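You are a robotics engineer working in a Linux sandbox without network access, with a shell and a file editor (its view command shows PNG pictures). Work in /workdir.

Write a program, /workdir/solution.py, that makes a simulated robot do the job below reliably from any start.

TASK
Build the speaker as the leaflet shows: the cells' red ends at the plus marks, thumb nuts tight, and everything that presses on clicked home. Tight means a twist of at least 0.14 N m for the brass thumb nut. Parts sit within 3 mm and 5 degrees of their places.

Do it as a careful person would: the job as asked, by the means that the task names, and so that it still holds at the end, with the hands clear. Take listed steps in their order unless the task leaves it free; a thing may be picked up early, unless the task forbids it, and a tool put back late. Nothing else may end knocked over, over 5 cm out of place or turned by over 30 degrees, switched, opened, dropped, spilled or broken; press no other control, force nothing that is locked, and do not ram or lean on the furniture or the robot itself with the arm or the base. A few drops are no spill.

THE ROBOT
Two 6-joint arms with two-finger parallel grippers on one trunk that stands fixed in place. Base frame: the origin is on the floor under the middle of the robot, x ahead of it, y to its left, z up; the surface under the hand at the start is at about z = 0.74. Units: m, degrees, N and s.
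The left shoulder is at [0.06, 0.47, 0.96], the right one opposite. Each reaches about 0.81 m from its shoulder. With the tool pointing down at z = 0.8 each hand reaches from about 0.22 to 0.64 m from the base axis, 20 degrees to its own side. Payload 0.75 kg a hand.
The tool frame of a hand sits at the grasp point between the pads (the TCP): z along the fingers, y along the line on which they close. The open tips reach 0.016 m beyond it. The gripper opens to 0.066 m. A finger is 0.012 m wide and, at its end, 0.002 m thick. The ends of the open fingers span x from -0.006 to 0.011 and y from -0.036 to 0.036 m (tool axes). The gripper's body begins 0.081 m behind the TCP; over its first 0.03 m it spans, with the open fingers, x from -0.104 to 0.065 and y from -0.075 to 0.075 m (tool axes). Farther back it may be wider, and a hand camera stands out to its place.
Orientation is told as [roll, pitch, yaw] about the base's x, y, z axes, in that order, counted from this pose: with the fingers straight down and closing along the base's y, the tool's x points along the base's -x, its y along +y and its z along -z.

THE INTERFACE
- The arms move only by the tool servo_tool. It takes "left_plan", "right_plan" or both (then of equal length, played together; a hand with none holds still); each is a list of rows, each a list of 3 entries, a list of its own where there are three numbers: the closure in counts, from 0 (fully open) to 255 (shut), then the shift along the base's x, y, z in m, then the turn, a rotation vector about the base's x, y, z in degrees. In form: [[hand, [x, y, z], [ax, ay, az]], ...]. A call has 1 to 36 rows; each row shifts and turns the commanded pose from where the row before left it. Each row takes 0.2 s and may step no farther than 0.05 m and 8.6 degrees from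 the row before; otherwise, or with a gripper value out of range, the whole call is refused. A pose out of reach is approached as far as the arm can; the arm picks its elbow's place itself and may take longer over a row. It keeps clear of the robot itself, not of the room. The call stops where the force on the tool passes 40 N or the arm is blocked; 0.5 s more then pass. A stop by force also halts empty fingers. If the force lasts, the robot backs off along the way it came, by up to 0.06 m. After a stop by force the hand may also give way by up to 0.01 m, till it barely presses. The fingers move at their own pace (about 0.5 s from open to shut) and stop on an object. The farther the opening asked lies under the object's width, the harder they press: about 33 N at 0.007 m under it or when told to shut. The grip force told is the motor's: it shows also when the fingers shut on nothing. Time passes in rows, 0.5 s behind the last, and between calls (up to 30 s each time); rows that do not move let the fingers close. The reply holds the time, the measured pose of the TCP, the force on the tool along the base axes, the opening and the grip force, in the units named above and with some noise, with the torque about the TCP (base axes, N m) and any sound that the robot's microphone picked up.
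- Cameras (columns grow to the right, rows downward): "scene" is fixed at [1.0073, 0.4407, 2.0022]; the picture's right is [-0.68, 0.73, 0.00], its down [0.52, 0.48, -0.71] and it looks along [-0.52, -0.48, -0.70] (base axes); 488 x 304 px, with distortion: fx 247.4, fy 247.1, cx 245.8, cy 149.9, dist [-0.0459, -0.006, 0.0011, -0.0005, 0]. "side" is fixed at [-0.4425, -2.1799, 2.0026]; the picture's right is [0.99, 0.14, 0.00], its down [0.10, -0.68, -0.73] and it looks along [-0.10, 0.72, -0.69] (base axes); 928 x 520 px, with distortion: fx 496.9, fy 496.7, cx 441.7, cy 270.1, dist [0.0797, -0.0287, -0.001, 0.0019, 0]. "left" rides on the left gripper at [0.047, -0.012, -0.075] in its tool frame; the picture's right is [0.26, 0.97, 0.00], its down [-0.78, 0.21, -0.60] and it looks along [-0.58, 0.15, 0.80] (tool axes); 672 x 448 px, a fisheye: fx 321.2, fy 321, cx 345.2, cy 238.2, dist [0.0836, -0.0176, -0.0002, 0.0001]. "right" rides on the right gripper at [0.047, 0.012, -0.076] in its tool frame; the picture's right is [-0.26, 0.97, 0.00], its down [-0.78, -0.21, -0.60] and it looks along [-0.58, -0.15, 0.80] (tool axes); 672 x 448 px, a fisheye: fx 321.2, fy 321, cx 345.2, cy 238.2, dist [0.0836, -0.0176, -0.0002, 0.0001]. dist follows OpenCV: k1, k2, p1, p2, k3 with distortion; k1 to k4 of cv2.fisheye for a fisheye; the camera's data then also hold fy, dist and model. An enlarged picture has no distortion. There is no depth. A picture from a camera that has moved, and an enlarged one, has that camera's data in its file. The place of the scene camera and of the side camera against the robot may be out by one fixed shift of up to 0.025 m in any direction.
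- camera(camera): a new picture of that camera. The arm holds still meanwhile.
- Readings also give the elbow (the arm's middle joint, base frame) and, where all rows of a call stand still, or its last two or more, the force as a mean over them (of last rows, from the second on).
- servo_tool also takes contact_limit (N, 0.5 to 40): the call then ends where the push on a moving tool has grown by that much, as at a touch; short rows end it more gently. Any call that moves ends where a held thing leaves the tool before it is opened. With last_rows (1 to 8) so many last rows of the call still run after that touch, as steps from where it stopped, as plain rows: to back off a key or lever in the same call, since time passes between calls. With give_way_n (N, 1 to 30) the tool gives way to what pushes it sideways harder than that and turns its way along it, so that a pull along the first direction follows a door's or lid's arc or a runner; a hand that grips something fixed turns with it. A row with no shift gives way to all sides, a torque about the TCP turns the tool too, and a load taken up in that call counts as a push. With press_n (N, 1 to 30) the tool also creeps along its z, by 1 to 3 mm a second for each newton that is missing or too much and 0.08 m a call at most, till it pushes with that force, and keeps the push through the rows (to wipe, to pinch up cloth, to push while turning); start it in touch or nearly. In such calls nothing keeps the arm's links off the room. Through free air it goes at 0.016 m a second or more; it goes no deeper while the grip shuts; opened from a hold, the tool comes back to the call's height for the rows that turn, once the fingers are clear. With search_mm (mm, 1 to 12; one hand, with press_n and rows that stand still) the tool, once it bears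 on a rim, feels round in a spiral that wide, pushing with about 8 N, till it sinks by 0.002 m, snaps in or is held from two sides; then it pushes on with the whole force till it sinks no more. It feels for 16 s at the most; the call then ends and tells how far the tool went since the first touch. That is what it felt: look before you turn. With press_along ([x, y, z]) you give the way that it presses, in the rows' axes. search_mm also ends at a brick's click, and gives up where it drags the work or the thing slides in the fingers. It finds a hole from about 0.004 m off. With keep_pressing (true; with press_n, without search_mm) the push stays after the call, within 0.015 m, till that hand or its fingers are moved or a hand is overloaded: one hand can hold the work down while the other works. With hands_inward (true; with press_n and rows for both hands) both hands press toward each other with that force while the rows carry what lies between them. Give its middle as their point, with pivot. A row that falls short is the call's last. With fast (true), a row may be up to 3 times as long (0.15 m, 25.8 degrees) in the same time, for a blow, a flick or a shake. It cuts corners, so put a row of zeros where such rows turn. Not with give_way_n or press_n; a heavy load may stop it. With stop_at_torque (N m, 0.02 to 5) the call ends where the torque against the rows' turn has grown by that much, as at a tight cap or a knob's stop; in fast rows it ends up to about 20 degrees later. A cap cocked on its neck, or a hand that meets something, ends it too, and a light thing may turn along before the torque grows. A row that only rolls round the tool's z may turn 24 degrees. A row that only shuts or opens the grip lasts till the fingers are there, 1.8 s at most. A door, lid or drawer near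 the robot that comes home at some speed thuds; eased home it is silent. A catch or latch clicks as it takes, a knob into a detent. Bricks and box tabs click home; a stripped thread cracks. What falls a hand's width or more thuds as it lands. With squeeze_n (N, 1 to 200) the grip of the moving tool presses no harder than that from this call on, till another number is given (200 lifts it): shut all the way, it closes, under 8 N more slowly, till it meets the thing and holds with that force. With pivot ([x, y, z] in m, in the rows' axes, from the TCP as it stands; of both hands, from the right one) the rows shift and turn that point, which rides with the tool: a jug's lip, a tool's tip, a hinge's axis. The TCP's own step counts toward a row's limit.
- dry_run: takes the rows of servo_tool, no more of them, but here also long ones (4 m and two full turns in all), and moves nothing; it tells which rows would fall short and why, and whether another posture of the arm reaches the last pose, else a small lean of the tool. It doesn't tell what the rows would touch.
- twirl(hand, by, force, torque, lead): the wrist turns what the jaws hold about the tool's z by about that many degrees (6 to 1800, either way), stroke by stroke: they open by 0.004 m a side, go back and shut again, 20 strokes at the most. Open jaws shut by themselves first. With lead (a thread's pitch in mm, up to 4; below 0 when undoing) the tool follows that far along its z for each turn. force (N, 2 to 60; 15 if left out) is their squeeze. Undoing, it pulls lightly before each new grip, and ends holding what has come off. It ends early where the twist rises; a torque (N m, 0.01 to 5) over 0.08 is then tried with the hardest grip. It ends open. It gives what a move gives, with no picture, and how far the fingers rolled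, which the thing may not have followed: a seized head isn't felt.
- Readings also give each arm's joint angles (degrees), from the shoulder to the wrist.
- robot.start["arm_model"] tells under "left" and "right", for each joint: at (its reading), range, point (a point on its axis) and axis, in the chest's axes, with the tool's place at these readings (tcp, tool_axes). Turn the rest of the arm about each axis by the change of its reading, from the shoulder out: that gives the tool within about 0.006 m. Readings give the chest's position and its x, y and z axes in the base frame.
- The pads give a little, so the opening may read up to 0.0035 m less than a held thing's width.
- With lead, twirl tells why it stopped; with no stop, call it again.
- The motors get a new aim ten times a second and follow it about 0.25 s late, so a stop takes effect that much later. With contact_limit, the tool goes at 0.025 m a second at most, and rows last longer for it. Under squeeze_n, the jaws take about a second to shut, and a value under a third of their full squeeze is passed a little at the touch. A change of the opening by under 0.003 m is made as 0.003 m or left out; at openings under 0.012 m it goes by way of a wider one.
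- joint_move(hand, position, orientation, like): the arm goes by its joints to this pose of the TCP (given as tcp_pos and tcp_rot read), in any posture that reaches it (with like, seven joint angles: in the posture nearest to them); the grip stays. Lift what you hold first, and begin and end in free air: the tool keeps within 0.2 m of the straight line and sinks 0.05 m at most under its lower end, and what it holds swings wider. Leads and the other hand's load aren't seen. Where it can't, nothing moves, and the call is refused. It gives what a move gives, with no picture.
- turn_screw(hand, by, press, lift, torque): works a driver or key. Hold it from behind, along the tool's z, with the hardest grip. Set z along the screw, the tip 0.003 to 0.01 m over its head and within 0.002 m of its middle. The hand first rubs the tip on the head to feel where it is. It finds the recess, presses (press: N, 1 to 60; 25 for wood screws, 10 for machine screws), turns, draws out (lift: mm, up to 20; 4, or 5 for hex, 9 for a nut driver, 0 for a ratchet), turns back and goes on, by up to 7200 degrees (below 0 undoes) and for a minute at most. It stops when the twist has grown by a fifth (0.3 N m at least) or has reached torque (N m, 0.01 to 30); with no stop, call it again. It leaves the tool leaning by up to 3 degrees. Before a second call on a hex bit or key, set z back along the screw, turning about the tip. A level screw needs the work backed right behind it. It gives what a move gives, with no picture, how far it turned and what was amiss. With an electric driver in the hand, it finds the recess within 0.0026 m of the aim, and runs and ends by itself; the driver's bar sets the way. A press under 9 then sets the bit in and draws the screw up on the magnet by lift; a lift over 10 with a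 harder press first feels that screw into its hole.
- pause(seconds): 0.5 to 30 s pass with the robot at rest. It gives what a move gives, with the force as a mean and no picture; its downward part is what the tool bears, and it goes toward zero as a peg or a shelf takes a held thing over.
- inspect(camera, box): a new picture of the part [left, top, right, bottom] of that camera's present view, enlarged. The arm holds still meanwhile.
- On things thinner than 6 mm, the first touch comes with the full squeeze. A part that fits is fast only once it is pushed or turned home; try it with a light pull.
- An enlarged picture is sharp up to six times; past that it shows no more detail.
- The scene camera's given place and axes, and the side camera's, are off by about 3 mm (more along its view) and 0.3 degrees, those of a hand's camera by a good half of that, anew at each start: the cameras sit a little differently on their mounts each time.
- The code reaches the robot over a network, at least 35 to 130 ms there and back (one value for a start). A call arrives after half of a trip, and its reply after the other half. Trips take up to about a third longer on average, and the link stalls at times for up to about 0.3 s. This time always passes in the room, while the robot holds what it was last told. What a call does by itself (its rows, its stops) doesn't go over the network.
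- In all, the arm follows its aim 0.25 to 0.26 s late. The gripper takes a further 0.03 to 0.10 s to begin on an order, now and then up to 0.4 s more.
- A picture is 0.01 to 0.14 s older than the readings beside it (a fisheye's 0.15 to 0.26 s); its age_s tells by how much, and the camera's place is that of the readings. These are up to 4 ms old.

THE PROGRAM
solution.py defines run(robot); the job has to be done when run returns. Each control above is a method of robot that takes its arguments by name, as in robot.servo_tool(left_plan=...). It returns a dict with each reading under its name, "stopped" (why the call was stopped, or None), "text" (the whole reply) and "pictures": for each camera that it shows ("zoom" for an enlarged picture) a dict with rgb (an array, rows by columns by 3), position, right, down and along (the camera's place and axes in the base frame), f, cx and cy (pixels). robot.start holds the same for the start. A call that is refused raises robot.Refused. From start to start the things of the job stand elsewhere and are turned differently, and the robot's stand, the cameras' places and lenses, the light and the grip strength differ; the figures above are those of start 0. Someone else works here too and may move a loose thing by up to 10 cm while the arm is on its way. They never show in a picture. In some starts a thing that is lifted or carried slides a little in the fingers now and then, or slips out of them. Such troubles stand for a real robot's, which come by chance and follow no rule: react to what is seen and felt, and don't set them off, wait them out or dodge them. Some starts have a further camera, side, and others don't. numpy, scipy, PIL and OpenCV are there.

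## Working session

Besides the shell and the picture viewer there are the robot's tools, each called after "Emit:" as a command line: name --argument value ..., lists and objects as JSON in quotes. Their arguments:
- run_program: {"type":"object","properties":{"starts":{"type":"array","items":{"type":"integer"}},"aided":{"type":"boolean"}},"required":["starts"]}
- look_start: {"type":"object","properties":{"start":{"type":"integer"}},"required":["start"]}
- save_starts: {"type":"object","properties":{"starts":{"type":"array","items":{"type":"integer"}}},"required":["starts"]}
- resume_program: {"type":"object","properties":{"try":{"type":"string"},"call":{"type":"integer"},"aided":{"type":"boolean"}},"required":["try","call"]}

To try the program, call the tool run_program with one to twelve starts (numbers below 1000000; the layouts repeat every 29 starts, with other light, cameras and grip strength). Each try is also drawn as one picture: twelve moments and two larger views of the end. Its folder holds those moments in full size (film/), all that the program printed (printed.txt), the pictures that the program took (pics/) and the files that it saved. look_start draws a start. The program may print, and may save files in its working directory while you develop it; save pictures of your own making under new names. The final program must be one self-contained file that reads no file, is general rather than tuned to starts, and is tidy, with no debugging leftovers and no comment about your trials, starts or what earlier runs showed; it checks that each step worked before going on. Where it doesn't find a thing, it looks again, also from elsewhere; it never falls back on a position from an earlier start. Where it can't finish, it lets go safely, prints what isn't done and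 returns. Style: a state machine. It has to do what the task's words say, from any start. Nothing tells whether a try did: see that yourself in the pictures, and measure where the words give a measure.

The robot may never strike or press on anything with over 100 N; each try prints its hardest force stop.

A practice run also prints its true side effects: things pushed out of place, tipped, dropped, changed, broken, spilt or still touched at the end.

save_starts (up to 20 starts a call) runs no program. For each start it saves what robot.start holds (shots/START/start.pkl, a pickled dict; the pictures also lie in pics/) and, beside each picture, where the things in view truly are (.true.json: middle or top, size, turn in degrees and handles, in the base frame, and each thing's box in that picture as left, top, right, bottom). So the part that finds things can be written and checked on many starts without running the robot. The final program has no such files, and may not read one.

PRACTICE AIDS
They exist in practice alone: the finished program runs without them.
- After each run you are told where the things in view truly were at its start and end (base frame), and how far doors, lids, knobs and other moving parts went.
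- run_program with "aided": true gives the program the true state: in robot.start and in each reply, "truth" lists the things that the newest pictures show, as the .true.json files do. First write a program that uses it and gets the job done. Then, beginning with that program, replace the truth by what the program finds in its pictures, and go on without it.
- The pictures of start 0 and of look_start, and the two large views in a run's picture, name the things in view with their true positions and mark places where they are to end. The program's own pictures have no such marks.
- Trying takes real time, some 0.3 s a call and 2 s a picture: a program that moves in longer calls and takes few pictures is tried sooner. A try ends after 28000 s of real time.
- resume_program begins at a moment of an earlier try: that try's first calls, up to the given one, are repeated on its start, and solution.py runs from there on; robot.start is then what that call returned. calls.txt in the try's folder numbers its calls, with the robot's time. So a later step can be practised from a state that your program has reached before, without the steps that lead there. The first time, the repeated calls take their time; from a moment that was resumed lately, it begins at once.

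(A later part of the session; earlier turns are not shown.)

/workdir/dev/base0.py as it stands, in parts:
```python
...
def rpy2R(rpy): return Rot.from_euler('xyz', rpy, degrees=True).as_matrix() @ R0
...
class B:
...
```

```bash
cd /workdir; mkdir -p src; cat > src/a_geom.py <<'E'
"""Builds the loudspeaker kit with two arms, guided by the hand cameras."""
import cv2
import numpy as np
from scipy.optimize import least_squares
from scipy.spatial.transform import Rotation

MM = 0.001
DEG = np.pi / 180
UP = np.array([0.0, 0.0, 1.0])
TOOL_DOWN = np.diag([-1.0, 1.0, -1.0])


class Trouble(Exception):
    """A step did not work out."""


# ---------------------------------------------------------------- poses

def unit(v):
    v = np.asarray(v, float)
    return v / np.maximum(np.linalg.norm(v, axis=-1, keepdims=True), 1e-12)


def turn(vector):
    return cv2.Rodrigues(np.asarray(vector, float).reshape(3, 1))[0]


def turn_of(matrix):
    return Rotation.from_matrix(matrix[:3, :3]).as_rotvec()


def about_z(angle):
    return turn(UP * angle)


def frame(rotation=None, origin=(0, 0, 0)):
    pose = np.eye(4)
    if rotation is not None:
        pose[:3, :3] = rotation
    pose[:3, 3] = origin
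    return pose


def shift(x=0.0, y=0.0, z=0.0):
    return frame(None, (x, y, z))


def inverse(pose):
    return frame(pose[:3, :3].T, -pose[:3, :3].T @ pose[:3, 3])


def carry(pose, points):
    return np.asarray(points, float) @ pose[:3, :3].T + pose[:3, 3]


def nudge(pose, step):
    """Turns (first three) a pose about its origin and shifts it (last three), in the outer axes."""
    return frame(turn(step[:3]) @ pose[:3, :3], pose[:3, 3] + step[3:])


def gap(pose, other):
    """The step that nudges other onto pose."""
    return np.r_[turn_of(pose[:3, :3] @ other[:3, :3].T), pose[:3, 3] - other[:3, 3]]


def yaw_of(pose):
    return np.arctan2(pose[1, 0] - pose[0, 1], pose[0, 0] + pose[1, 1])


def levelled(pose):
    return frame(about_z(yaw_of(pose)), pose[:3, 3])


def wrap(angle):
    return (angle + np.pi) % (2 * np.pi) - np.pi


def skew(v):
    return np.array([[0, -v[2], v[1]], [v[2], 0, -v[0]], [-v[1], v[0], 0]])
E
cat > dev/fit0.py <<'E'
import sys; sys.path.insert(0,'/workdir/src')
from a_geom import *
import pickle
np.set_printoptions(precision=2,suppress=True,linewidth=200)
def campose(p):
    R=np.array([p['right'],p['down'],p['along']]).T; u,_,v=np.linalg.svd(R); return frame(u@v,p['position'])
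def line(a,b,step=4):
    a,b=np.array(a,float),np.array(b,float); n=max(2,int(np.linalg.norm(b-a)/step)); t=(np.arange(n)+.5)/n
    return np.c_[a+t[:,None]*(b-a),np.tile(unit(b-a),(n,1))]
def circle(x,y,z,r,n=24):
    t=np.arange(n)*2*np.pi/n; return np.c_[x+r*np.cos(t),y+r*np.sin(t),np.full(n,z),-np.sin(t),np.cos(t),0*t]
def rect(x,y,z,a,b,step=4):
    c=[(x-a,y-b,z),(x+a,y-b,z),(x+a,y+b,z),(x-a,y+b,z)]; return np.vstack([line(c[i],c[(i+1)%4],step) for i in range(4)])
def pix(p,Q): return Q[:,:2]/Q[:,2:]*p['f']+[p['cx'],p['cy']]
def prj(p,X,E):
    Q=carry(X,E[:,:3]*MM); u=pix(p,Q); t=unit(pix(p,Q+1e-4*E[:,3:6]@X[:3,:3].T)-u); return u,np.c_[t[:,1],-t[:,0]],Q
def measure(img,u,n,R):
    s=np.arange(-R-1,R+1.01,0.5); t=np.c_[-n[:,1],n[:,0]]
    prof=0
    for k in (-1.5,0,1.5):
        g=(u[:,None]+s[None,:,None]*n[:,None]+k*t[:,None]).astype(np.float32)
        prof=prof+cv2.remap(img,g[...,0],g[...,1],cv2.INTER_LINEAR,borderMode=cv2.BORDER_REPLICATE)/3
    d=np.linalg.norm(prof[:,2:]-prof[:,:-2],axis=2); s=s[1:-1]
    pk=(d[:,1:-1]>=d[:,:-2])&(d[:,1:-1]>d[:,2:])&(d[:,1:-1]>3)
    sc=pk*np.minimum(d[:,1:-1],15)*np.exp(-0.5*(s[1:-1]/(0.6*R))**2)
    i=sc.argmax(1); r=np.arange(len(u)); a,b,c=d[r,i],d[r,i+1],d[r,i+2]
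    off=s[i+1]+0.25*(a-c)/np.minimum(a-2*b+c,-1e-6)
    ok=(sc.max(1)>0)&(u>3).all(1)&(u<np.array(img.shape[1::-1])-4).all(1)
    return np.where(ok,off,0),ok
def search(p,X,E,rng=90,rolls=(-6,-4,-2,0,2,4,6)):
    k=4; im=cv2.GaussianBlur(cv2.resize(p['rgb'].astype(np.float32),None,fx=1/k,fy=1/k,interpolation=cv2.INTER_AREA),(0,0),0.8)
    gx,gy=cv2.Sobel(im,-1,1,0)/8,cv2.Sobel(im,-1,0,1)/8
    A=(gx*gx-gy*gy).sum(2);B=2*(gx*gy).sum(2);m=np.hypot(A,B);A/=m+9;B/=m+9
    m=rng//k; pad=200; A=np.pad(A,pad);B=np.pad(B,pad); best=(-1,)
    c=unit(X[:3,3])
    for ro in rolls:
        X1=frame(turn(c*ro*DEG))@X; u,n,_=prj(p,X1,E); v=np.round((u+.5)/k-.5).astype(int)+pad
        ok=(v>m).all(1)&(v<A.shape[0]-m-1).all(1); S=0
        for (x,y),(a,b) in zip(v[ok],n[ok]): S=S+A[y-m:y+m+1,x-m:x+m+1]*(a*a-b*b)+B[y-m:y+m+1,x-m:x+m+1]*2*a*b
        j=np.unravel_index(S.argmax(),S.shape)
        if S.max()/len(E)>best[0]: best=(S.max()/len(E),X1,np.array([j[1]-m,j[0]-m])*k)
    _,X1,d=best; u0=pix(p,X1[None,:3,3])[0]+d; c1=unit(np.r_[(u0-[p['cx'],p['cy']])/p['f'],1])
    return frame(turn(np.cross(c,c1)))@X1,best[0]
def fit(p,X,E,sched=(16,16,12,12,8,8,5,5,3,3,2)):
    img=cv2.GaussianBlur(p['rgb'].astype(np.float32),(0,0),0.8)
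    for R in sched:
        u,n,Q=prj(p,X,E); off,ok=measure(img,u,n,R)
        g=p['f']*np.c_[n/Q[:,2:],-(n*Q[:,:2]).sum(1)/Q[:,2]**2]; J=np.c_[np.cross(Q-X[:3,3],g),g]
        d=np.zeros(6)
        for it in range(4):
            r=off-J@d; w=ok/(1+(r/(R/4))**2)**2
            d=np.linalg.solve(J.T@(J*w[:,None])+np.diag([1e3]*3+[1e5]*3),J.T@(w*off))
        X=nudge(X,d)
    u,n,Q=prj(p,X,E); off,ok=measure(img,u,n,3)
    return X,off,ok,u,n
def draw(p,u,n,off,ok):
    im=p['rgb'][:,:,::-1].copy()
    for a,b,o,k in zip(u,n,off,ok): cv2.circle(im,tuple(np.round(a*16).astype(int)),16,(0,255,0) if k and abs(o)<1 else (0,0,255),-1,cv2.LINE_AA,4)
    return im
def panel(g):
    L=[rect(0,0,0,130,55,6)]
    for s in (-1,1):
        L+=[circle(s*g['sx'],t*g['sy'],0,g['sr'],12) for t in(-1,1)]+[circle(s*g['tx'],g['ty'],0,g['tr'],16),circle(s*g['dx'],g['dy'],0,g['dr'],36)]
    for k in (-1,0,1):
        L+=[circle(k*g['bx'],g['by'],0,g['br'],12)]
        x=k*g['bx'];a,b=g['lw'],g['lh']
        L+=[line((x-6,g['ly']+s*b,0),(x+6,g['ly']+s*b,0),3) for s in(-1,1)]+[line((x+s*a,g['ly']-1,0),(x+s*a,g['ly']+1,0),3) for s in(-1,1)]
    L+=[circle(0,g['ky'],0,g['kr'],12)]
    return np.vstack(L)
G=dict(sx=117.5,sy=41.5,sr=3.8,tx=114.4,ty=0,tr=8,dx=67.8,dy=-1.7,dr=23,bx=24,by=-20,br=6,ky=16,kr=6,ly=-34,lw=10,lh=3.2)
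if __name__=='__main__':
    out={}
    for s in (2,19,15):
        am,T,log=pickle.load(open(f'/workdir/runs/008_start{s}/log.pkl','rb'))
        t=T['speaker front panel']; W=frame(about_z(t['yaw']*DEG),np.array(t['centre'])+[0,0,.002]); E=panel(G); res=[];ims=[]
        for r,p in log:
            C=campose(p); X,sc=search(p,inverse(C)@W,E); X,off,ok,u,n=fit(p,X,E)
            e=gap(W@inverse(X),C); q=(ok&(abs(off)<1)).mean()
            if s==2: print(round(sc,2),round(q,2),e[:3]/DEG,e[3:]/MM,r['left_joint angles'])
            res.append((r,p,X,q)); ims.append(cv2.resize(draw(p,u,n,off,ok),(336,336),interpolation=cv2.INTER_AREA))
        out[s]=(am,W,res)
        if s==2: cv2.imwrite('/tmp/a.png',np.vstack([np.hstack(ims[i:i+4]) for i in (0,4,8)]))
    pickle.dump(out,open('/tmp/fit0.pkl','wb'))
E
python3 dev/fit0.py
```

```text
0.57 0.61 [ 0.53 -2.2  -2.75] [ 0.25 -1.51 -4.19] [31.5, 26.2, 0.0, 78.7, 0.2, 80.3, -15.2]
0.56 0.69 [ 1.13 -2.13 -3.  ] [ 0.67 -2.62 -4.39] [30.5, 26.3, 0.0, 79.1, 2.5, 79.2, 13.4]
0.57 0.66 [ 1.08 -2.72 -2.83] [-2.38 -0.7  -5.05] [30.0, 24.6, 0.0, 81.5, 4.1, 77.0, 42.5]
0.65 0.69 [ 1.45 -3.27 -2.79] [-5.31 -1.73 -4.81] [29.8, 22.4, 0.0, 84.2, 4.9, 73.5, 71.8]
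0.68 0.63 [ 1.73 -2.5  -2.84] [-4.49 -1.87 -3.33] [30.2, 20.9, 0.0, 87.2, 4.0, 68.9, 112.1]
0.8 0.81 [ 0.77 -2.33 -3.44] [-2.45 -2.12 -2.93] [44.5, 16.0, 0.0, 97.8, -15.9, 62.7, 64.4]
0.76 0.77 [ 0.77 -2.38 -4.11] [-2.51 -2.9  -1.69] [42.1, -0.5, 0.0, 125.2, -21.4, 34.7, 31.2]
0.66 0.73 [ 1.08 -3.3  -3.65] [-1.48 -4.   -2.14] [31.5, -6.6, 0.0, 142.2, 1.3, 9.8, -16.5]
0.67 0.74 [ 1.15 -3.65 -2.81] [-2.66 -1.82 -4.31] [31.4, -0.8, 0.0, 103.9, 0.1, 66.8, -15.1]
0.8 0.67 [ 1.93 -2.84 -2.72] [-1.67 -1.9  -1.02] [16.6, 3.3, 0.0, 121.3, 27.7, 40.4, -79.2]
0.75 0.67 [ 0.95 -2.58 -2.89] [-2.34 -4.36 -3.57] [32.7, 26.1, 0.0, 79.1, -2.6, 79.5, -43.4]
0.78 0.66 [ 1.1  -1.93 -2.76] [ 0.04 -4.96 -2.55] [33.5, 24.8, 0.0, 81.1, -4.3, 76.8, -72.2]
0.78 0.71 [ 0.67 -1.84 -2.8 ] [-1.83 -6.   -0.25] [33.6, 23.1, 0.0, 83.5, -5.1, 73.7, -101.9]
0.71 0.68 [ 0.91 -1.76 -3.06] [-3.79 -6.85 -0.21] [33.3, 20.7, 0.0, 87.4, -3.8, 68.4, -142.4]
0.75 0.65 [ 2.13 -2.74 -2.82] [-1.99 -5.31  0.48] [18.7, 16.3, 0.0, 97.5, 16.0, 62.8, -94.6]
0.59 0.65 [ 1.41 -3.28 -3.13] [-1.84 -3.4  -2.44] [32.0, 9.9, 0.0, 112.3, -0.7, 42.9, -14.6]
0.56 0.66 [ 0.44 -2.43 -2.14] [-2.21 -3.45 -5.16] [31.6, 51.2, 0.0, 37.4, -0.1, 111.7, -15.1]
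0.63 0.7 [ 1.08 -3.   -2.56] [-2.73 -4.14 -4.27] [31.6, 22.4, 0.0, 75.5, 0.2, 87.1, -15.2]
0.66 0.57 [ 0.84 -3.2  -2.81] [-2.85 -3.34 -0.52] [31.6, 26.1, 0.0, 79.0, -0.2, 79.8, -15.2]
0.56 0.63 [ 0.4  -1.82 -2.96] [ 2.96 -2.74 -2.83] [30.6, 26.1, 0.0, 80.8, -0.2, 79.1, -16.1]
0.52 0.63 [ 0.5  -1.53 -3.08] [ 2.38 -4.46 -3.79] [29.7, 25.3, 0.0, 82.5, -0.4, 78.5, -16.9]
0.58 0.61 [ 0.61 -1.36 -2.64] [ 3.57  2.1  -4.96] [30.4, 25.3, 0.0, 81.8, -0.4, 78.6, -16.3]
0.6 0.63 [ 0.45 -1.52 -2.55] [ 4.39  2.61 -3.65] [31.6, 25.8, 0.0, 80.2, -0.4, 79.2, -15.2]
0.59 0.6 [ 0.92 -2.9  -3.02] [-4.46 -4.11 -3.98] [31.2, 27.3, 0.0, 77.7, -0.4, 80.3, -15.5]
0.62 0.63 [ 0.82 -3.14 -3.04] [-7.02 -3.48 -4.05] [30.5, 29.3, 0.0, 74.5, -0.4, 81.5, -16.1]
0.54 0.63 [ 0.6  -3.14 -2.66] [ 0.46 -1.73 -1.37] [30.9, 29.2, 0.0, 76.4, -0.4, 80.9, -15.8]
0.49 0.6 [ 0.63 -2.19 -2.69] [ 2.93 -1.49 -3.92] [31.5, 27.2, 0.0, 79.6, -0.4, 79.5, -15.2]
0.42 0.63 [ 0.49 -1.53 -2.82] [  3.05  -1.49 -10.06] [31.5, 26.2, 0.0, 78.2, -0.4, 82.4, -15.2]
0.66 0.61 [ 0.59 -1.29 -2.79] [ 3.99 -1.49 -0.83] [31.5, 26.1, 0.0, 79.5, -0.4, 79.8, -15.2]
0.69 0.66 [ 0.54 -1.68 -2.86] [ 2.57 -1.5   1.38] [31.5, 26.9, 0.0, 81.3, -0.4, 76.7, -15.2]
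```

View /tmp/a.png

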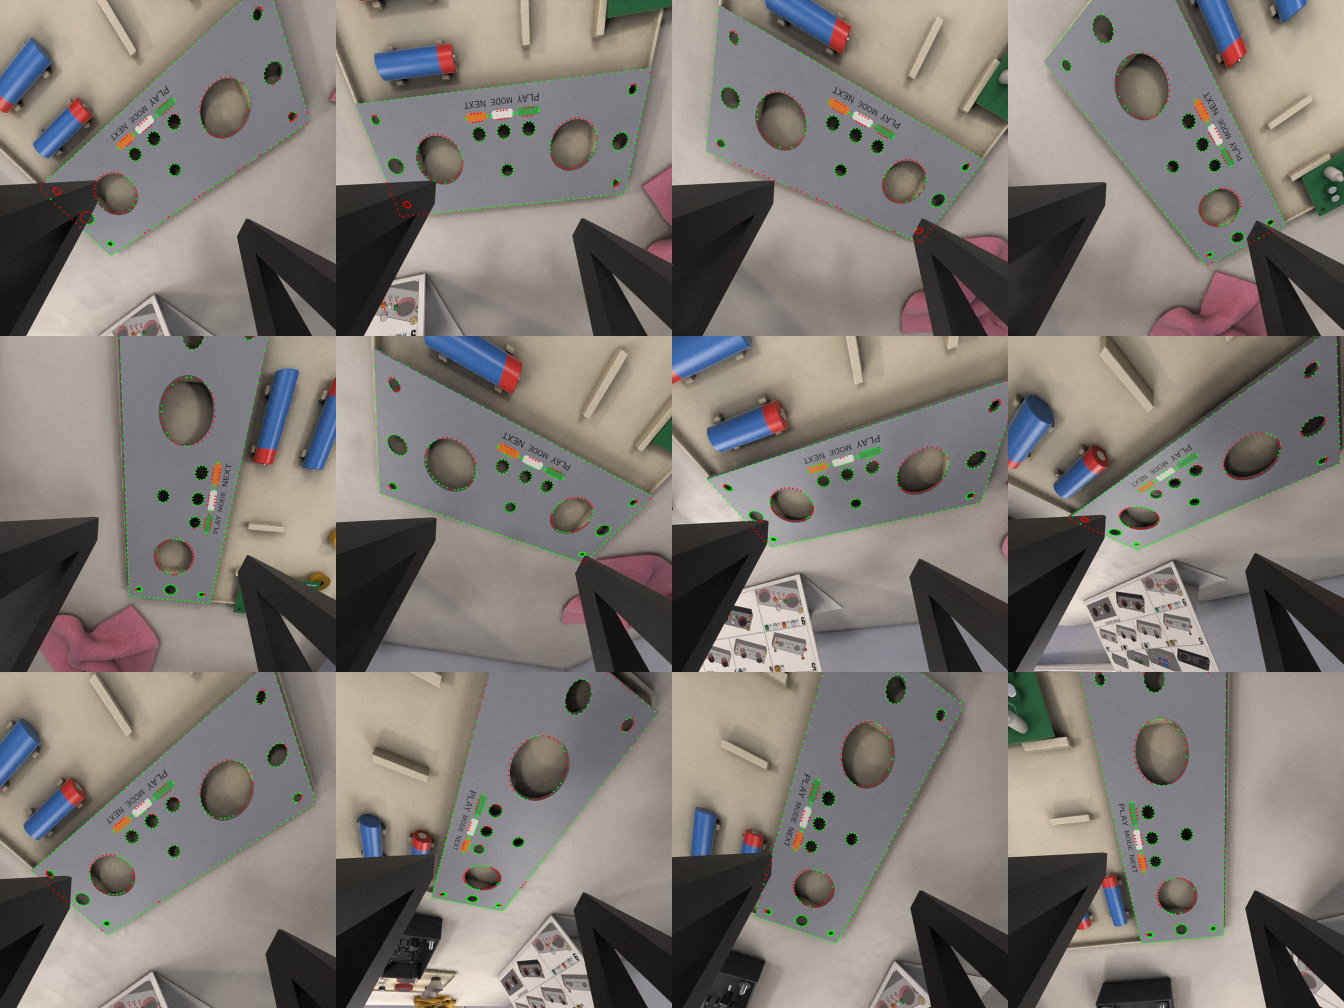

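```bash
cd /workdir; cat >> dev/fit0.py <<'E'
def refine_geom(model,G,views,free,iters=5,R=3):
    """views: list of [pic,X]"""
    G=dict(G); imgs=[cv2.GaussianBlur(v[0]['rgb'].astype(np.float32),(0,0),0.8) for v in views]
    for it in range(iters):
        H=np.eye(len(free))*1.0;b=np.zeros(len(free)); keep=[]
        for v,img in zip(views,imgs):
            p,X=v[0],v[1]; eye=inverse(X)[:3,3]/MM
            mk=(lambda g:model(g,eye)) if model.__code__.co_argcount>1 else model
            E=mk(G); u,n,Q=prj(p,X,E); off,ok=measure(img,u,n,R if it<iters-2 else 2)
            g=p['f']*np.c_[n/Q[:,2:],-(n*Q[:,:2]).sum(1)/Q[:,2]**2]; J=np.c_[np.cross(Q-X[:3,3],g),g]
            Jg=np.array([((prj(p,X,mk({**G,k:G[k]+1e-3}))[0]-u)*n).sum(1)/1e-3 for k in free]).T
            w=ok/(1+(off/(1.5 if it<iters-2 else .6))**2)**2; A=J.T@(J*w[:,None])+np.diag([1e2]*3+[1e4]*3);B=J.T@(Jg*w[:,None]);Ai=np.linalg.inv(A);a=J.T@(w*off)
            H+=Jg.T@(Jg*w[:,None])-B.T@Ai@B; b+=Jg.T@(w*off)-B.T@Ai@a; keep.append((Ai,B,a,(ok&(abs(off)<.7)).mean()))
        d=np.linalg.solve(H,b)
        for k,x in zip(free,d): G[k]+=x
        for v,(Ai,B,a,_) in zip(views,keep): v[1]=nudge(v[1],Ai@(a-B@d))
    print('inl',np.mean([k[3] for k in keep]),{k:round(float(G[k]),2) for k in free})
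    return G
E
cat > dev/fit1.py <<'E'
from fit0 import *
out=pickle.load(open('/tmp/fit0.pkl','rb'))
views=[[p,X] for s in out for r,p,X,q in out[s][2]]
g=refine_geom(panel,G,views,list(G),8)
k=0
for s in out:
    am,W,res=out[s]
    for i,(r,p,X,q) in enumerate(res): res[i]=(r,{a:b for a,b in p.items() if a!='rgb'},views[k][1],q);k+=1
pickle.dump(out,open('/tmp/fit1.pkl','wb'))
E
cd dev; python3 fit1.py; cat > kin0.py <<'E'
from fit0 import *
class Kin:
    def __init__(s,m):
        k=[0,1,3,4,5,6]; s.at=np.array(m['at'])[k]*DEG; s.ax=unit(np.array(m['axis'])[k]); s.pt=np.array(m['point'])[k]+[0,0,.96]
        u,_,v=np.linalg.svd(np.array(m['tool_axes']).T); s.T=frame(u@v,np.array(m['tcp'])+[0,0,.96])
    def fk(s,q):
        A=np.eye(4);ax=[];pt=[]
        for j in range(6):
            ax.append(A[:3,:3]@s.ax[j]);pt.append(carry(A,s.pt[j]));R=turn(s.ax[j]*(q[j]-s.at[j]));A=A@frame(R,s.pt[j]-R@s.pt[j])
        T=A@s.T; ax=np.array(ax); return T,np.r_[ax.T,np.cross(ax,T[:3,3]-np.array(pt)).T]
    def ik(s,T,q):
        for i in range(10):
            A,J=s.fk(q); q=q+np.linalg.solve(J.T@J+1e-9*np.eye(6),J.T@gap(T,A))
        return q
def tool(r,h): return frame(Rotation.from_euler('xyz',r[h+'_tcp_rot'],degrees=True).as_matrix()@TOOL_DOWN,r[h+'_tcp_pos'])
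if __name__=='__main__':
  out=pickle.load(open('/tmp/fit1.pkl','rb'))
  for s in (2,19):
    am,W,res=out[s]; K=Kin(am['left']); print(s)
    M=[inverse(tool(r,'left'))@campose(p) for r,p,X,q in res]; M=nudge(M[0],np.mean([gap(m,M[0]) for m in M],0))
    for r,p,X,q in res:
        qm=np.array(r['left_joint angles'])[[0,1,3,4,5,6]]*DEG
        Tr=campose(p)@inverse(M); qm=K.ik(Tr,qm); Tt=W@inverse(X)@inverse(M); e=gap(Tt,Tr)
        J=K.fk(qm)[1]; tau=J.T@np.r_[r['left_torque'],r['left_force']]
        print(np.round(qm/DEG).astype(int),'dq',(K.ik(Tt,qm)-qm)/DEG,'tcp',np.round(e[3:]/MM,1),'tau',np.round(tau,1))
E
python3 kin0.py
```

```text
inl 0.8225015518311608 {'sx': 117.16, 'sy': 41.08, 'sr': 3.6, 'tx': 114.12, 'ty': -0.08, 'tr': 7.93, 'dx': 68.05, 'dy': -0.08, 'dr': 23.53, 'bx': 24.03, 'by': -20.12, 'br': 6.22, 'ky': 15.93, 'kr': 6.19, 'ly': -34.65, 'lw': 9.86, 'lh': 3.3}
2
[ 31  26  78   0  80 -15] dq [ 1.34 -0.75  1.81 -2.35 -3.   -0.84] tcp [ 0.4 -3.5 -3.3] tau [ 0.   1.1  3.8 -0.   2.2  0. ]
[31 26 79  3 79 13] dq [ 1.21 -0.11  0.67 -2.41 -2.08 -1.2 ] tcp [ 2.5 -3.3 -3. ] tau [ 0.1 -0.7 -3.  -0.  -1.8 -0. ]
[30 25 81  4 77 43] dq [ 0.99 -0.32  1.01 -2.39 -2.3  -1.3 ] tcp [ 2.7 -1.3 -3.1] tau [ 0.1  0.8 -2.4 -0.  -2.2 -0.1]
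[30 23 84  5 74 72] dq [ 1.44 -1.15  2.31 -3.15 -3.43 -0.62] tcp [ 0.  -1.  -2.9] tau [ 0.3  0.8 -0.2  0.  -0.7  0. ]
[ 30  21  87   4  69 112] dq [ 1.18 -0.92  1.92 -3.04 -2.59 -0.79] tcp [-0.3  0.7 -2.4] tau [-0.3  0.1 -3.6 -0.1 -2.5 -0. ]
[ 45  16  98 -16  63  65] dq [ 1.17 -0.25  0.93 -2.62 -2.12 -0.67] tcp [ 1.6 -4.7 -0.2] tau [ 0.7  0.2 -3.2 -0.  -2.1  0. ]
[ 42  -1 125 -22  35  31] dq [ 1.63 -0.18  0.8  -3.35 -1.95  0.13] tcp [-1.9 -7.9  0.9] tau [ 0.4 -1.1 -2.3 -0.  -0.8  0.1]
[ 32  -7 142   1  10 -16] dq [  2.04  -0.12   1.01 -10.17  -2.97   7.23] tcp [-2.5 -7.9  1.2] tau [-0.2  1.9  0.8  0.1  0.   0.1]
[ 31  -1 104   0  67 -15] dq [ 1.88 -0.84  1.63 -3.05 -3.03 -0.13] tcp [ 0.5 -3.9 -1.5] tau [ 0.1  0.9  3.4 -0.1  1.6 -0. ]
[ 17   3 121  28  40 -79] dq [ 1.64 -0.9   1.37 -2.31 -2.68 -0.76] tcp [-2.8 -2.5 -1.3] tau [-0.1 -1.4 -1.6  0.2 -0.2 -0. ]
[ 33  26  79  -3  80 -43] dq [ 1.53 -0.91  2.23 -2.47 -3.17 -0.5 ] tcp [-1.2 -4.  -3.6] tau [-0.4  1.3  3.2 -0.2  1.6  0. ]
[ 33  25  81  -4  77 -72] dq [ 1.3  -0.32  1.34 -2.31 -2.24 -0.63] tcp [ 0.1 -3.5 -3.6] tau [-0.2 -0.6 -4.  -0.1 -2.5  0. ]
[  34   23   83   -5   74 -102] dq [ 1.27 -0.74  1.63 -1.88 -2.29 -0.76] tcp [-1.6 -4.1 -1.5] tau [-0.2 -0.4 -3.9 -0.2 -2.5 -0. ]
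[  33   21   87   -4   69 -142] dq [ 1.33 -0.75  1.7  -2.   -2.16 -0.93] tcp [-2.7 -3.6 -1.8] tau [ 0.  -0.2 -3.6 -0.  -2.3  0. ]
[ 19  16  97  16  63 -95] dq [ 1.78 -1.11  1.82 -2.87 -2.8  -0.55] tcp [-2.9 -2.9 -2.3] tau [-0.1  0.1 -3.4  0.3 -2.2 -0. ]
[ 32  10 112  -1  43 -15] dq [ 1.87 -0.5   1.27 -4.   -2.76  1.05] tcp [-0.5 -5.3 -0.2] tau [ 0.4  0.1 -1.6  0.  -0.9 -0.1]
[ 32  51  37   0 112 -15] dq [ 1.08 -1.57  3.46 -2.09 -3.81 -1.08] tcp [ 0.8 -3.5 -4.6] tau [-0.3  1.4  2.7 -0.1  2.3 -0. ]
[ 32  22  75   0  87 -15] dq [ 1.66 -1.    2.12 -2.68 -3.22 -0.47] tcp [-0.2 -4.3 -3.2] tau [-0.1 -0.4 -3.6 -0.  -2.5 -0. ]
[ 32  26  79   0  80 -15] dq [ 1.28 -1.06  1.52 -2.31 -2.68 -0.88] tcp [ 1.  -3.5  0.7] tau [-0.1 -1.8 -1.6 -0.2 -0.2 -0. ]
[ 31  26  81   0  79 -16] dq [ 1.12 -0.14  0.56 -1.91 -2.14 -1.3 ] tcp [ 2.9 -4.5 -2.1] tau [ 0.1 -0.9 -3.5  0.  -2.1 -0. ]
[ 30  25  82   0  79 -17] dq [ 1.39  0.    0.62 -1.89 -2.18 -1.11] tcp [ 1.6 -6.2 -3.5] tau [ 0.1 -0.  -3.5  0.2 -2.5  0. ]
[ 30  25  82   0  79 -16] dq [ 0.81 -0.49  1.7  -2.22 -2.74 -1.17] tcp [ 1.8  0.3 -4.8] tau [-0.2  1.8  2.8 -0.1  1.  -0. ]
[ 32  26  80   0  79 -15] dq [ 0.57 -0.59  1.54 -2.04 -2.65 -1.39] tcp [ 3.   0.9 -3.2] tau [ 0.   0.8  3.4 -0.1  2.   0. ]
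[ 31  27  78   0  80 -15] dq [ 1.57 -1.1   2.33 -2.38 -3.28 -0.76] tcp [-1.6 -4.4 -2.9] tau [0.1 0.7 3.3 0.1 2.1 0. ]
[ 31  29  74   0  82 -16] dq [ 1.66 -1.43  2.91 -2.4  -3.52 -0.72] tcp [-3.2 -4.4 -2.9] tau [-0.2  1.1  3.7  0.   2.2  0. ]
[ 31  29  76   0  81 -16] dq [ 1.06 -0.86  1.37 -2.43 -2.96 -0.9 ] tcp [ 3.5 -2.7 -0.2] tau [ 0.2 -0.2 -3.8  0.1 -2.7 -0. ]
[ 32  27  79   0  80 -15] dq [ 1.01 -0.2   0.86 -2.27 -2.5  -1.02] tcp [ 3.8 -2.8 -3. ] tau [ 0.  -0.1 -3.7 -0.1 -2.6 -0.1]
[ 32  26  78   0  83 -15] dq [ 1.07 -0.05  1.9  -2.01 -3.52 -1.21] tcp [ 1.8 -3.  -9.6] tau [-0.   2.1  1.   0.  -0.4  0.1]
[ 32  26  79   0  80 -15] dq [ 1.23 -0.58  1.05 -2.25 -2.12 -0.97] tcp [ 1.2 -3.3 -0.7] tau [ 0.2 -1.  -1.9  0.  -0.8 -0.1]
[ 32  27  81   0  77 -15] dq [ 1.1  -0.59  0.55 -2.1  -1.57 -1.13] tcp [ 1.9 -3.2  1.9] tau [ 0.1 -1.6 -1.5 -0.  -0.1 -0. ]
19
[ 18  27  77   0  81 -16] dq [-0.31 -1.57  1.33  0.29 -1.1  -2.38] tcp [-1.2  1.9  5.9] tau [0.3 0.7 3.1 0.2 2.3 0. ]
[17 27 78  2 80 14] dq [ 0.44 -1.53  1.35 -0.31 -1.26 -1.99] tcp [-2.  -2.   5.5] tau [-0.  -0.3 -2.8 -0.1 -2.1  0. ]
[16 25 81  5 77 42] dq [ 0.33 -1.49  1.32 -0.02 -1.12 -1.78] tcp [-2.4 -1.9  5.3] tau [-0.   1.4 -0.9 -0.1 -1.4 -0. ]
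[16 23 83  5 74 72] dq [ 0.52 -2.13  2.17 -0.2  -2.11 -1.63] tcp [-3.3 -2.5  6.2] tau [-0.5  0.  -3.7 -0.2 -2.7 -0.1]
[ 17  21  86   4  69 112] dq [ 1.03 -0.91  0.45 -0.85 -0.88 -1.07] tcp [-0.6 -5.5  5. ] tau [ 0.3 -0.  -3.4  0.1 -2.5 -0.1]
[ 31  16  98 -16  62  64] dq [ 0.43 -1.69  1.27  0.44 -0.79 -1.58] tcp [-5.  -2.7  6. ] tau [ 0.2  0.2 -3.  -0.2 -2.   0. ]
[ 28   0 125 -22  35  31] dq [ 0.55 -2.25  1.69  0.55 -0.96 -2.09] tcp [-7.3 -2.5  6. ] tau [ 0.1  0.2 -2.2 -0.1 -1.1  0.1]
[ 18  -6 142   1   9 -15] dq [-0.15 -2.62  1.9   0.56 -1.11 -2.78] tcp [-5.7  2.5  7.3] tau [ 0.2  0.3 -2.  -0.  -0.8 -0. ]
[ 18   0 103   0  67 -16] dq [-0.54  1.34 -3.4   0.54  2.92 -2.72] tcp [ 6.6 -0.1  8.6] tau [ 0.1  0.5  2.9 -0.   1.5  0. ]
[  3   4 121  28  41 -79] dq [ 0.01 -2.74  3.86  1.58 -4.61 -4.33] tcp [-5.5  3.3  2.1] tau [-0.3 -1.7 -1.6 -0.  -0.2 -0.1]
[ 19  27  78  -3  80 -44] dq [ 0.31 -2.16  2.67 -0.36 -2.44 -1.27] tcp [-3.4 -0.2  4. ] tau [0.  0.9 3.4 0.3 2.1 0.1]
[ 20  25  80  -4  77 -72] dq [-0.15 -1.42  1.3  -0.01 -1.53 -2.15] tcp [0.1 1.2 4.8] tau [ 0.   0.  -3.4 -0.  -2.5  0. ]
[  20   24   83   -5   74 -102] dq [ 0.1  -2.03  2.02 -0.15 -2.34 -1.88] tcp [-0.9 -0.2  6.3] tau [ 0.4  0.1 -3.4  0.2 -2.5  0.1]
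[  19   21   86   -4   69 -143] dq [ 0.27 -1.31  0.87 -0.03 -1.47 -1.99] tcp [ 0.7 -2.5  6.4] tau [-0.   0.4 -2.8  0.1 -2.1  0.1]
[  5  16  97  16  63 -95] dq [-0.05 -1.6   1.09 -0.91 -1.3  -1.96] tcp [-0.3  3.7  6.1] tau [-0.7  0.2 -3.3  0.  -2.2 -0. ]
[ 18  11 112  -1  43 -15] dq [ 0.41 -2.26  1.9  -0.91 -1.43 -1.36] tcp [-4.3  0.4  7.6] tau [-0.1  0.  -2.7 -0.1 -1.5 -0.1]
[ 18  53  35   0 113 -15] dq [ 0.12 -3.26  4.79 -0.13 -3.57 -2.13] tcp [-1.3 -0.3  5. ] tau [ 0.1  1.7  3.8  0.1  3.4 -0. ]
[ 18  23  74   0  88 -15] dq [ 0.29 -1.84  2.   -0.33 -1.93 -1.9 ] tcp [-2.4 -0.4  4.1] tau [-0.5 -0.2 -3.7 -0.3 -2.7 -0. ]
[ 18  27  78   0  80 -15] dq [-0.18 -1.79  1.09  0.19 -0.98 -2.4 ] tcp [-0.6  1.   8.8] tau [-0.2 -1.2 -0.1 -0.1  0.6  0. ]
[ 17  27  79   0  80 -16] dq [ 0.44 -1.44  1.14  0.09 -1.2  -2.12] tcp [-1.6 -3.5  5.7] tau [ 0.1 -1.5 -2.4  0.1 -1.   0. ]
[ 16  27  80   0  80 -17] dq [ 0.27 -1.41  0.98  0.19 -1.08 -2.29] tcp [-0.9 -2.7  6.2] tau [ 0.1 -0.4 -2.7  0.2 -1.8  0. ]
[ 17  27  79   0  80 -16] dq [-0.72 -1.45  1.46  0.15 -1.29 -2.6 ] tcp [-0.2  5.5  4.2] tau [ 0.1  1.4  2.5 -0.1  1.1 -0.1]
[ 18  27  79   0  80 -15] dq [-0.65 -1.49  1.6   0.11 -1.35 -2.58] tcp [-0.6  5.2  4. ] tau [ 0.3  1.1  3.5 -0.1  2.1 -0. ]
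[ 18  29  76   0  81 -15] dq [ 0.05 -1.84  1.99 -0.04 -1.68 -2.18] tcp [-2.5  0.5  5. ] tau [-0.2  0.4  3.  -0.1  2.   0. ]
[ 17  30  72   0  82 -16] dq [ 0.32 -2.62  3.21 -0.22 -2.63 -1.94] tcp [-4.7 -0.5  5.5] tau [-0.2  0.7  3.3 -0.2  2.2 -0. ]
[ 17  30  74   0  82 -16] dq [ 0.14 -1.87  1.44 -0.18 -1.7  -2.03] tcp [ 0.2 -0.6  8. ] tau [ 0.3 -0.2 -4.   0.1 -3.  -0. ]
[ 18  28  78   0  80 -15] dq [-0.26 -1.12  0.68  0.   -0.96 -2.31] tcp [1.5 1.7 5.5] tau [ 0.2 -0.3 -3.7 -0.1 -2.6 -0. ]
[ 18  27  76   0  83 -15] dq [-0.09 -1.12  2.05  0.08 -2.25 -2.29] tcp [-1.1  0.8 -1.5] tau [-0.1  1.7  0.5 -0.2 -0.6 -0. ]
[ 18  27  78   0  80 -15] dq [-0.06 -1.64  1.43  0.03 -1.27 -2.26] tcp [-1.3  0.8  6. ] tau [ 0.2 -1.  -2.2 -0.  -1.1 -0. ]
[ 18  28  80   0  77 -15] dq [ 0.01 -1.86  1.01 -0.03 -0.62 -2.15] tcp [-1.3  0.5 10. ] tau [-0.3 -1.7 -1.2 -0.2  0.  -0. ]
```

```bash
cd /workdir
cat src/a_geom.py > solution.py; cat dev/base0.py >> solution.py; sed -n '/^class Kin/,/^def tool/p' dev/kin0.py >> solution.py; cat >> solution.py <<'E'
def run(robot):
    b = B(robot)
    T={t['name']:t for t in robot.start['truth']}
    P=np.array(T['speaker front panel']['centre'])
    log=[]; h='left'; K=Kin(robot.start['arm_model'][h])
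    cmd=[tool(robot.start,h)]
    def go(Tn,n=None):
        d=gap(Tn,cmd[0]); n=n or int(max(1,np.ceil(np.linalg.norm(d[3:])/.04),np.ceil(np.linalg.norm(d[:3])/DEG/8)))
        b.last=robot.servo_tool(left_plan=[[0,(d[3:]/n).tolist(),(d[:3]/n/DEG).tolist()]]*n); cmd[0]=Tn
    def shot(tag):
        r=robot.inspect(camera=h,box=[130,0,550,320])
        log.append((tag,cmd[0],{k:v for k,v in b.last.items() if k not in('pictures','truth','text')},r['pictures']['zoom']))
    go(frame(rpy2R([0,0,-15]),P+[-0.03,0,0.12]))
    shot('a');shot('a');b.last=robot.pause(seconds=1);shot('a');b.last=robot.pause(seconds=5);shot('a')
    q=K.ik(cmd[0],K.at+0)
    q=K.ik(cmd[0],np.array(b.last['left_joint angles'])[[0,1,3,4,5,6]]*DEG)
    for j,st in ((0,.3),(1,.4),(2,.4),(4,.4),(3,.4)):
        for sg,n in ((1,6),(-1,12),(1,8)):
            for i in range(n):
                q[j]+=sg*st*DEG; go(K.fk(q)[0]); shot(j)
    pickle.dump((robot.start['arm_model'],T,log),open('log.pkl','wb'))
E
```

```text
(no output)
```

Emit:
run_program --starts '[19]' --aided true

```text
start 19: the program ran to its end; ended at 116 s after 267 calls; force stops 0; side effects: none; picture: runs/009_start19/film.png
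truly, at the start (base frame, m): speaker shell middle [0.473, -0.011, 0.77], turned -86.0 degrees; amplifier board middle [0.305, 0.396, 0.77], turned -48.0 degrees; speaker front panel middle [0.499, 0.328, 0.76], turned -84.0 degrees; speaker driver middle [0.542, -0.258, 0.763], turned -89.0 degrees; speaker driver middle [0.543, -0.378, 0.763], turned -89.0 degrees; lithium cell middle [0.429, 0.251, 0.753], turned -84.0 degrees; lithium cell middle [0.381, 0.246, 0.753], turned -84.0 degrees; brass thumb nut middle [0.309, 0.336, 0.75], turned 96.0 degrees; brass thumb nut middle [0.315, 0.278, 0.75], turned 96.0 degrees; brass thumb nut middle [0.321, 0.221, 0.75], turned 96.0 degrees; round grille middle [0.457, -0.259, 0.752], turned 91.0 degrees; tweeter middle [0.399, -0.224, 0.755], turned 97.0 degrees; round grille middle [0.458, -0.379, 0.752], turned 91.0 degrees; tweeter middle [0.391, -0.39, 0.755], turned 91.0 degrees; volume knob middle [0.391, -0.32, 0.753], turned 91.0 degrees; green button cap middle [0.338, -0.376, 0.751], turned 91.0 degrees
truly, at the end (base frame, m): speaker shell middle [0.473, -0.011, 0.77], turned -86.0 degrees; amplifier board middle [0.305, 0.396, 0.77], turned -48.0 degrees; speaker front panel middle [0.499, 0.328, 0.76], turned -84.0 degrees; speaker driver middle [0.542, -0.258, 0.763], turned -89.0 degrees; speaker driver middle [0.543, -0.378, 0.763], turned -89.0 degrees; lithium cell middle [0.429, 0.251, 0.753], turned -84.0 degrees; lithium cell middle [0.381, 0.246, 0.753], turned -84.0 degrees; brass thumb nut middle [0.309, 0.336, 0.75], turned 96.0 degrees; brass thumb nut middle [0.315, 0.278, 0.75], turned 96.0 degrees; brass thumb nut middle [0.321, 0.221, 0.75], turned 96.0 degrees; round grille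 middle [0.457, -0.259, 0.752], turned 91.0 degrees; tweeter middle [0.399, -0.224, 0.755], turned 97.0 degrees; round grille middle [0.458, -0.379, 0.752], turned 91.0 degrees; tweeter middle [0.391, -0.39, 0.755], turned 91.0 degrees; volume knob middle [0.391, -0.32, 0.753], turned 91.0 degrees; green button cap middle [0.338, -0.376, 0.751], turned 91.0 degrees
```

```bash
cd /workdir/dev; python3 -c "import matplotlib" ; cat > plot.py <<'E'
import numpy as np,cv2
COL=[(0,0,220),(0,150,0),(220,0,0),(0,150,200),(200,0,200),(150,150,0),(0,0,0)]
def plot(series,title='',w=420,h=260,dots=True,lines=True):
    im=np.full((h,w,3),255,np.uint8); X=np.concatenate([np.asarray(s[0],float) for s in series]);Y=np.concatenate([np.asarray(s[1],float) for s in series])
    x0,x1,y0,y1=X.min(),X.max()+1e-9,Y.min(),Y.max()+1e-9
    f=lambda x,y:(int(40+(x-x0)/(x1-x0)*(w-50)),int(h-20-(y-y0)/(y1-y0)*(h-40)))
    for t in np.linspace(0,1,5):
        y=y0+t*(y1-y0);x=x0+t*(x1-x0);cv2.line(im,f(x0,y),f(x1,y),(225,)*3);cv2.line(im,f(x,y0),f(x,y1),(225,)*3)
        cv2.putText(im,'%.3g'%y,(0,f(x0,y)[1]+4),0,.35,(0,0,0));cv2.putText(im,'%.3g'%x,(f(x,y0)[0]-15,h-5),0,.35,(0,0,0))
    for s,c in zip(series,COL*3):
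        p=[f(a,b) for a,b in zip(s[0],s[1])]
        if lines: cv2.polylines(im,[np.array(p)],False,c,1,cv2.LINE_AA)
        if dots:
            for a in p: cv2.circle(im,a,2,c,-1)
    cv2.putText(im,title,(45,13),0,.45,(0,0,0));return im
def grid(ims,cols,out='/tmp/a.png'):
    ims=list(ims);h=max(i.shape[0] for i in ims);w=max(i.shape[1] for i in ims);M=np.zeros((-(-len(ims)//cols)*h,cols*w,3),np.uint8)
    for k,i in enumerate(ims): M[k//cols*h:k//cols*h+i.shape[0],k%cols*w:k%cols*w+i.shape[1]]=i
    cv2.imwrite(out,M)
E
sed -i "s/^G=dict.*/G=dict(sx=117,sy=41,sr=3.6,tx=114,ty=0,tr=7.95,dx=68,dy=0,dr=23.5,bx=24,by=-20,br=6.2,ky=16,kr=6.2,ly=-34.55,lw=9.86,lh=3.3)/" fit0.py
cat > fit2.py <<'E'
from kin0 import *
from plot import *
am,T,log=pickle.load(open('../runs/009_start19/log.pkl','rb'))
t=T['speaker front panel']; W=frame(about_z(t['yaw']*DEG),np.array(t['centre'])+[0,0,.002]); E=panel(G); K=Kin(am['left'])
M=[inverse(tool(r,'left'))@campose(p) for _,c,r,p in log]; M=nudge(M[0],np.mean([gap(m,M[0]) for m in M],0))
X=None;D=[]
for tag,c,r,p in log:
    C=campose(p)
    if X is None: X,sc=search(p,inverse(C)@W,E)
    else: X=inverse(C)@Cl@X
    Cl=C; X,off,ok,u,n=fit(p,X,E)
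    qm=np.array(r['left_joint angles'])[[0,1,3,4,5,6]]*DEG; Tr=C@inverse(M); qm=K.ik(Tr,qm); Tt=W@inverse(X)@inverse(M)
    J=K.fk(qm)[1]; tau=J.T@np.r_[r['left_torque'],r['left_force']]
    D.append((tag,K.ik(c,qm)/DEG,qm/DEG,K.ik(Tt,qm)/DEG,tau,c[:3,3]/MM,Tr[:3,3]/MM,Tt[:3,3]/MM))
    if tag=='a': print(Tr[:3,3]/MM,Tt[:3,3]/MM,qm/DEG,K.ik(Tt,qm)/DEG,(ok&(abs(off)<1)).mean())
pickle.dump(D,open('/tmp/D.pkl','wb'))
ims=[]
for j in (0,1,2,4,3):
    d=[x for x in D if x[0]==j]; c=np.array([x[1][j] for x in d]);m=np.array([x[2][j] for x in d]);tr=np.array([x[3][j] for x in d]);ta=np.array([x[4][j] for x in d]);i=np.arange(len(d))
    ims+=[plot([(i,c-c[0]),(i,m-c[0]),(i,tr-c[0]-np.mean(tr-m))],f'joint {j} cmd(red) motor(green) true(blue)'),plot([(i,tr-m)],'true-motor'),plot([(c-m,ta)],'tau vs cmd-motor')]
grid(ims,3)
E
python3 fit2.py
```

```text
[467.65 328.7  887.14] [460.68 320.44 897.78] [18.83 20.52 95.84  0.7  63.15  3.8 ] [20.27 18.06 97.48  0.48 62.34  2.9 ] 0.8603351955307262
[467.65 328.56 886.94] [461.94 323.52 895.92] [18.84 20.54 95.85  0.72 63.11  3.79] [19.84 18.22 97.64  0.44 61.99  2.55] 0.8463687150837989
[467.46 328.89 885.93] [464.4  328.82 891.37] [18.8  20.66 95.87  0.73 63.11  3.37] [19.03 18.73 97.8   0.53 61.41  1.48] 0.8268156424581006
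[467.21 328.61 885.23] [463.92 328.99 890.6 ] [18.84 20.77 95.86  0.75 63.14  3.39] [19.01 18.74 97.96  0.57 61.29  1.44] 0.8044692737430168Traceback (most recent call last):
  File "<string>", line 1, in <module>
    import matplotlib
ModuleNotFoundError: No module named 'matplotlib'
```

View /tmp/a.png

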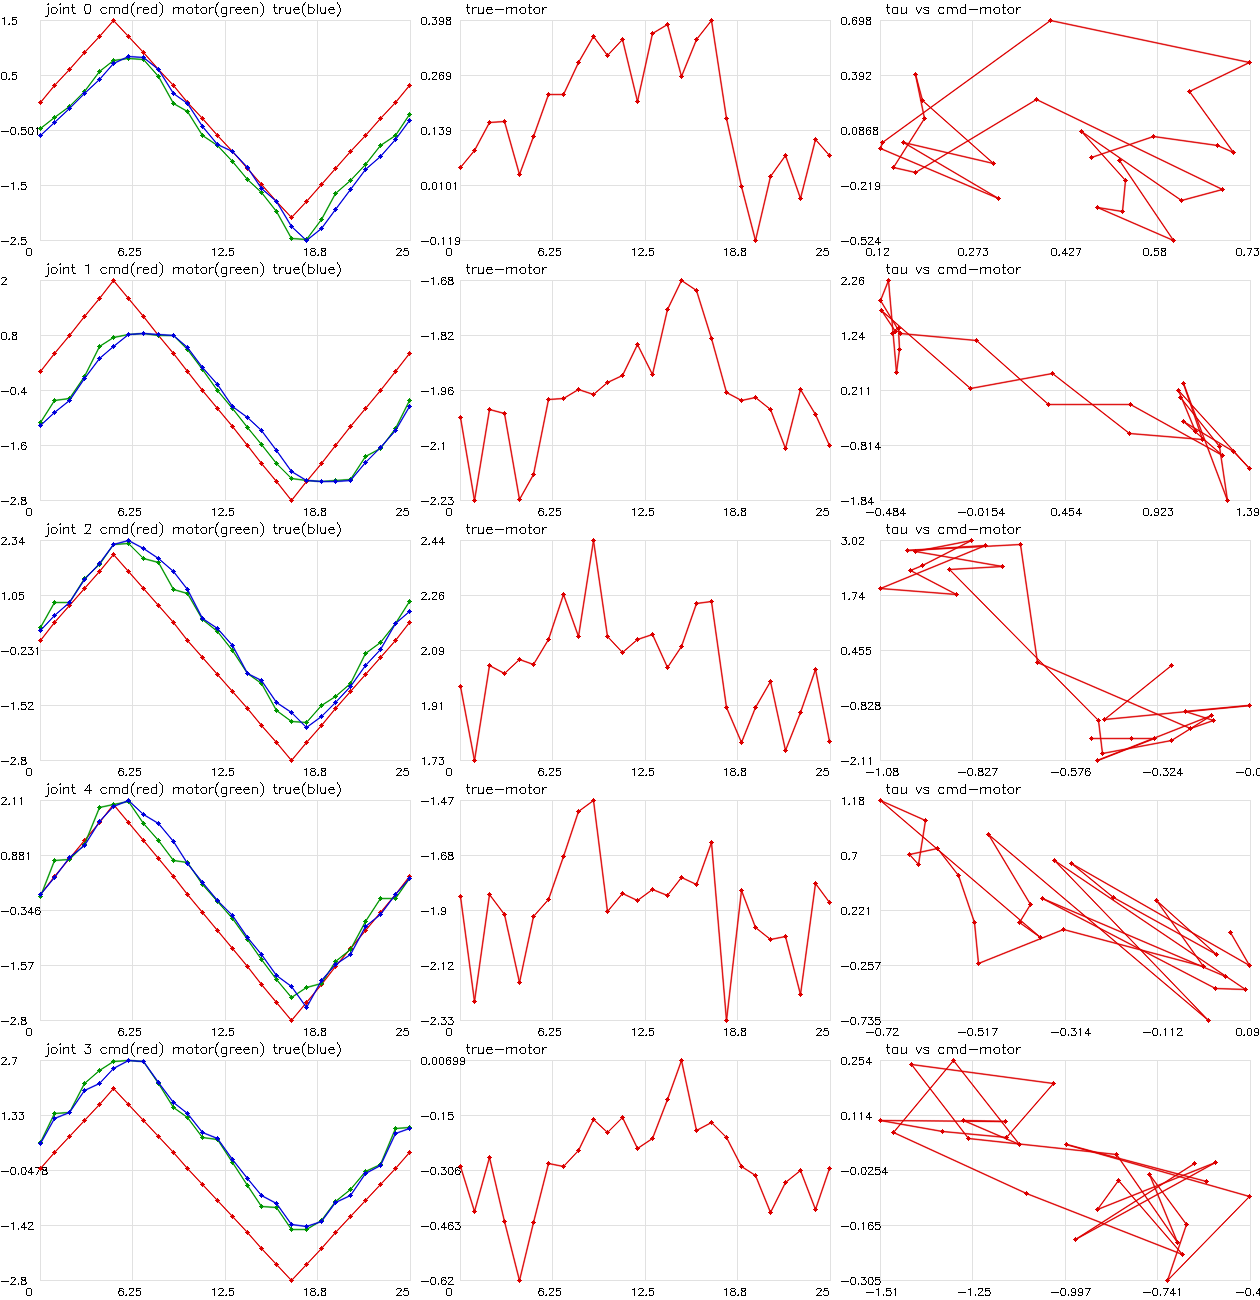

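```bash
cd /workdir; python3 - <<'E'
s=open('solution.py').read()
s=s.replace("(d[:3]/n/DEG).tolist()]]*n)","(d[:3]/n/DEG).tolist()]]*n+[[0,[0,0,0],[0,0,0]]]*4)")
s=s.replace("((0,.3),(1,.4),(2,.4),(4,.4),(3,.4))","((0,.12),(1,.25),(2,.2),(4,.2),(3,.25))")
open('solution.py','w').write(s)
E
sed -i 's/009_start19/010_start19/' dev/fit2.py
```

```text
(no output)
```

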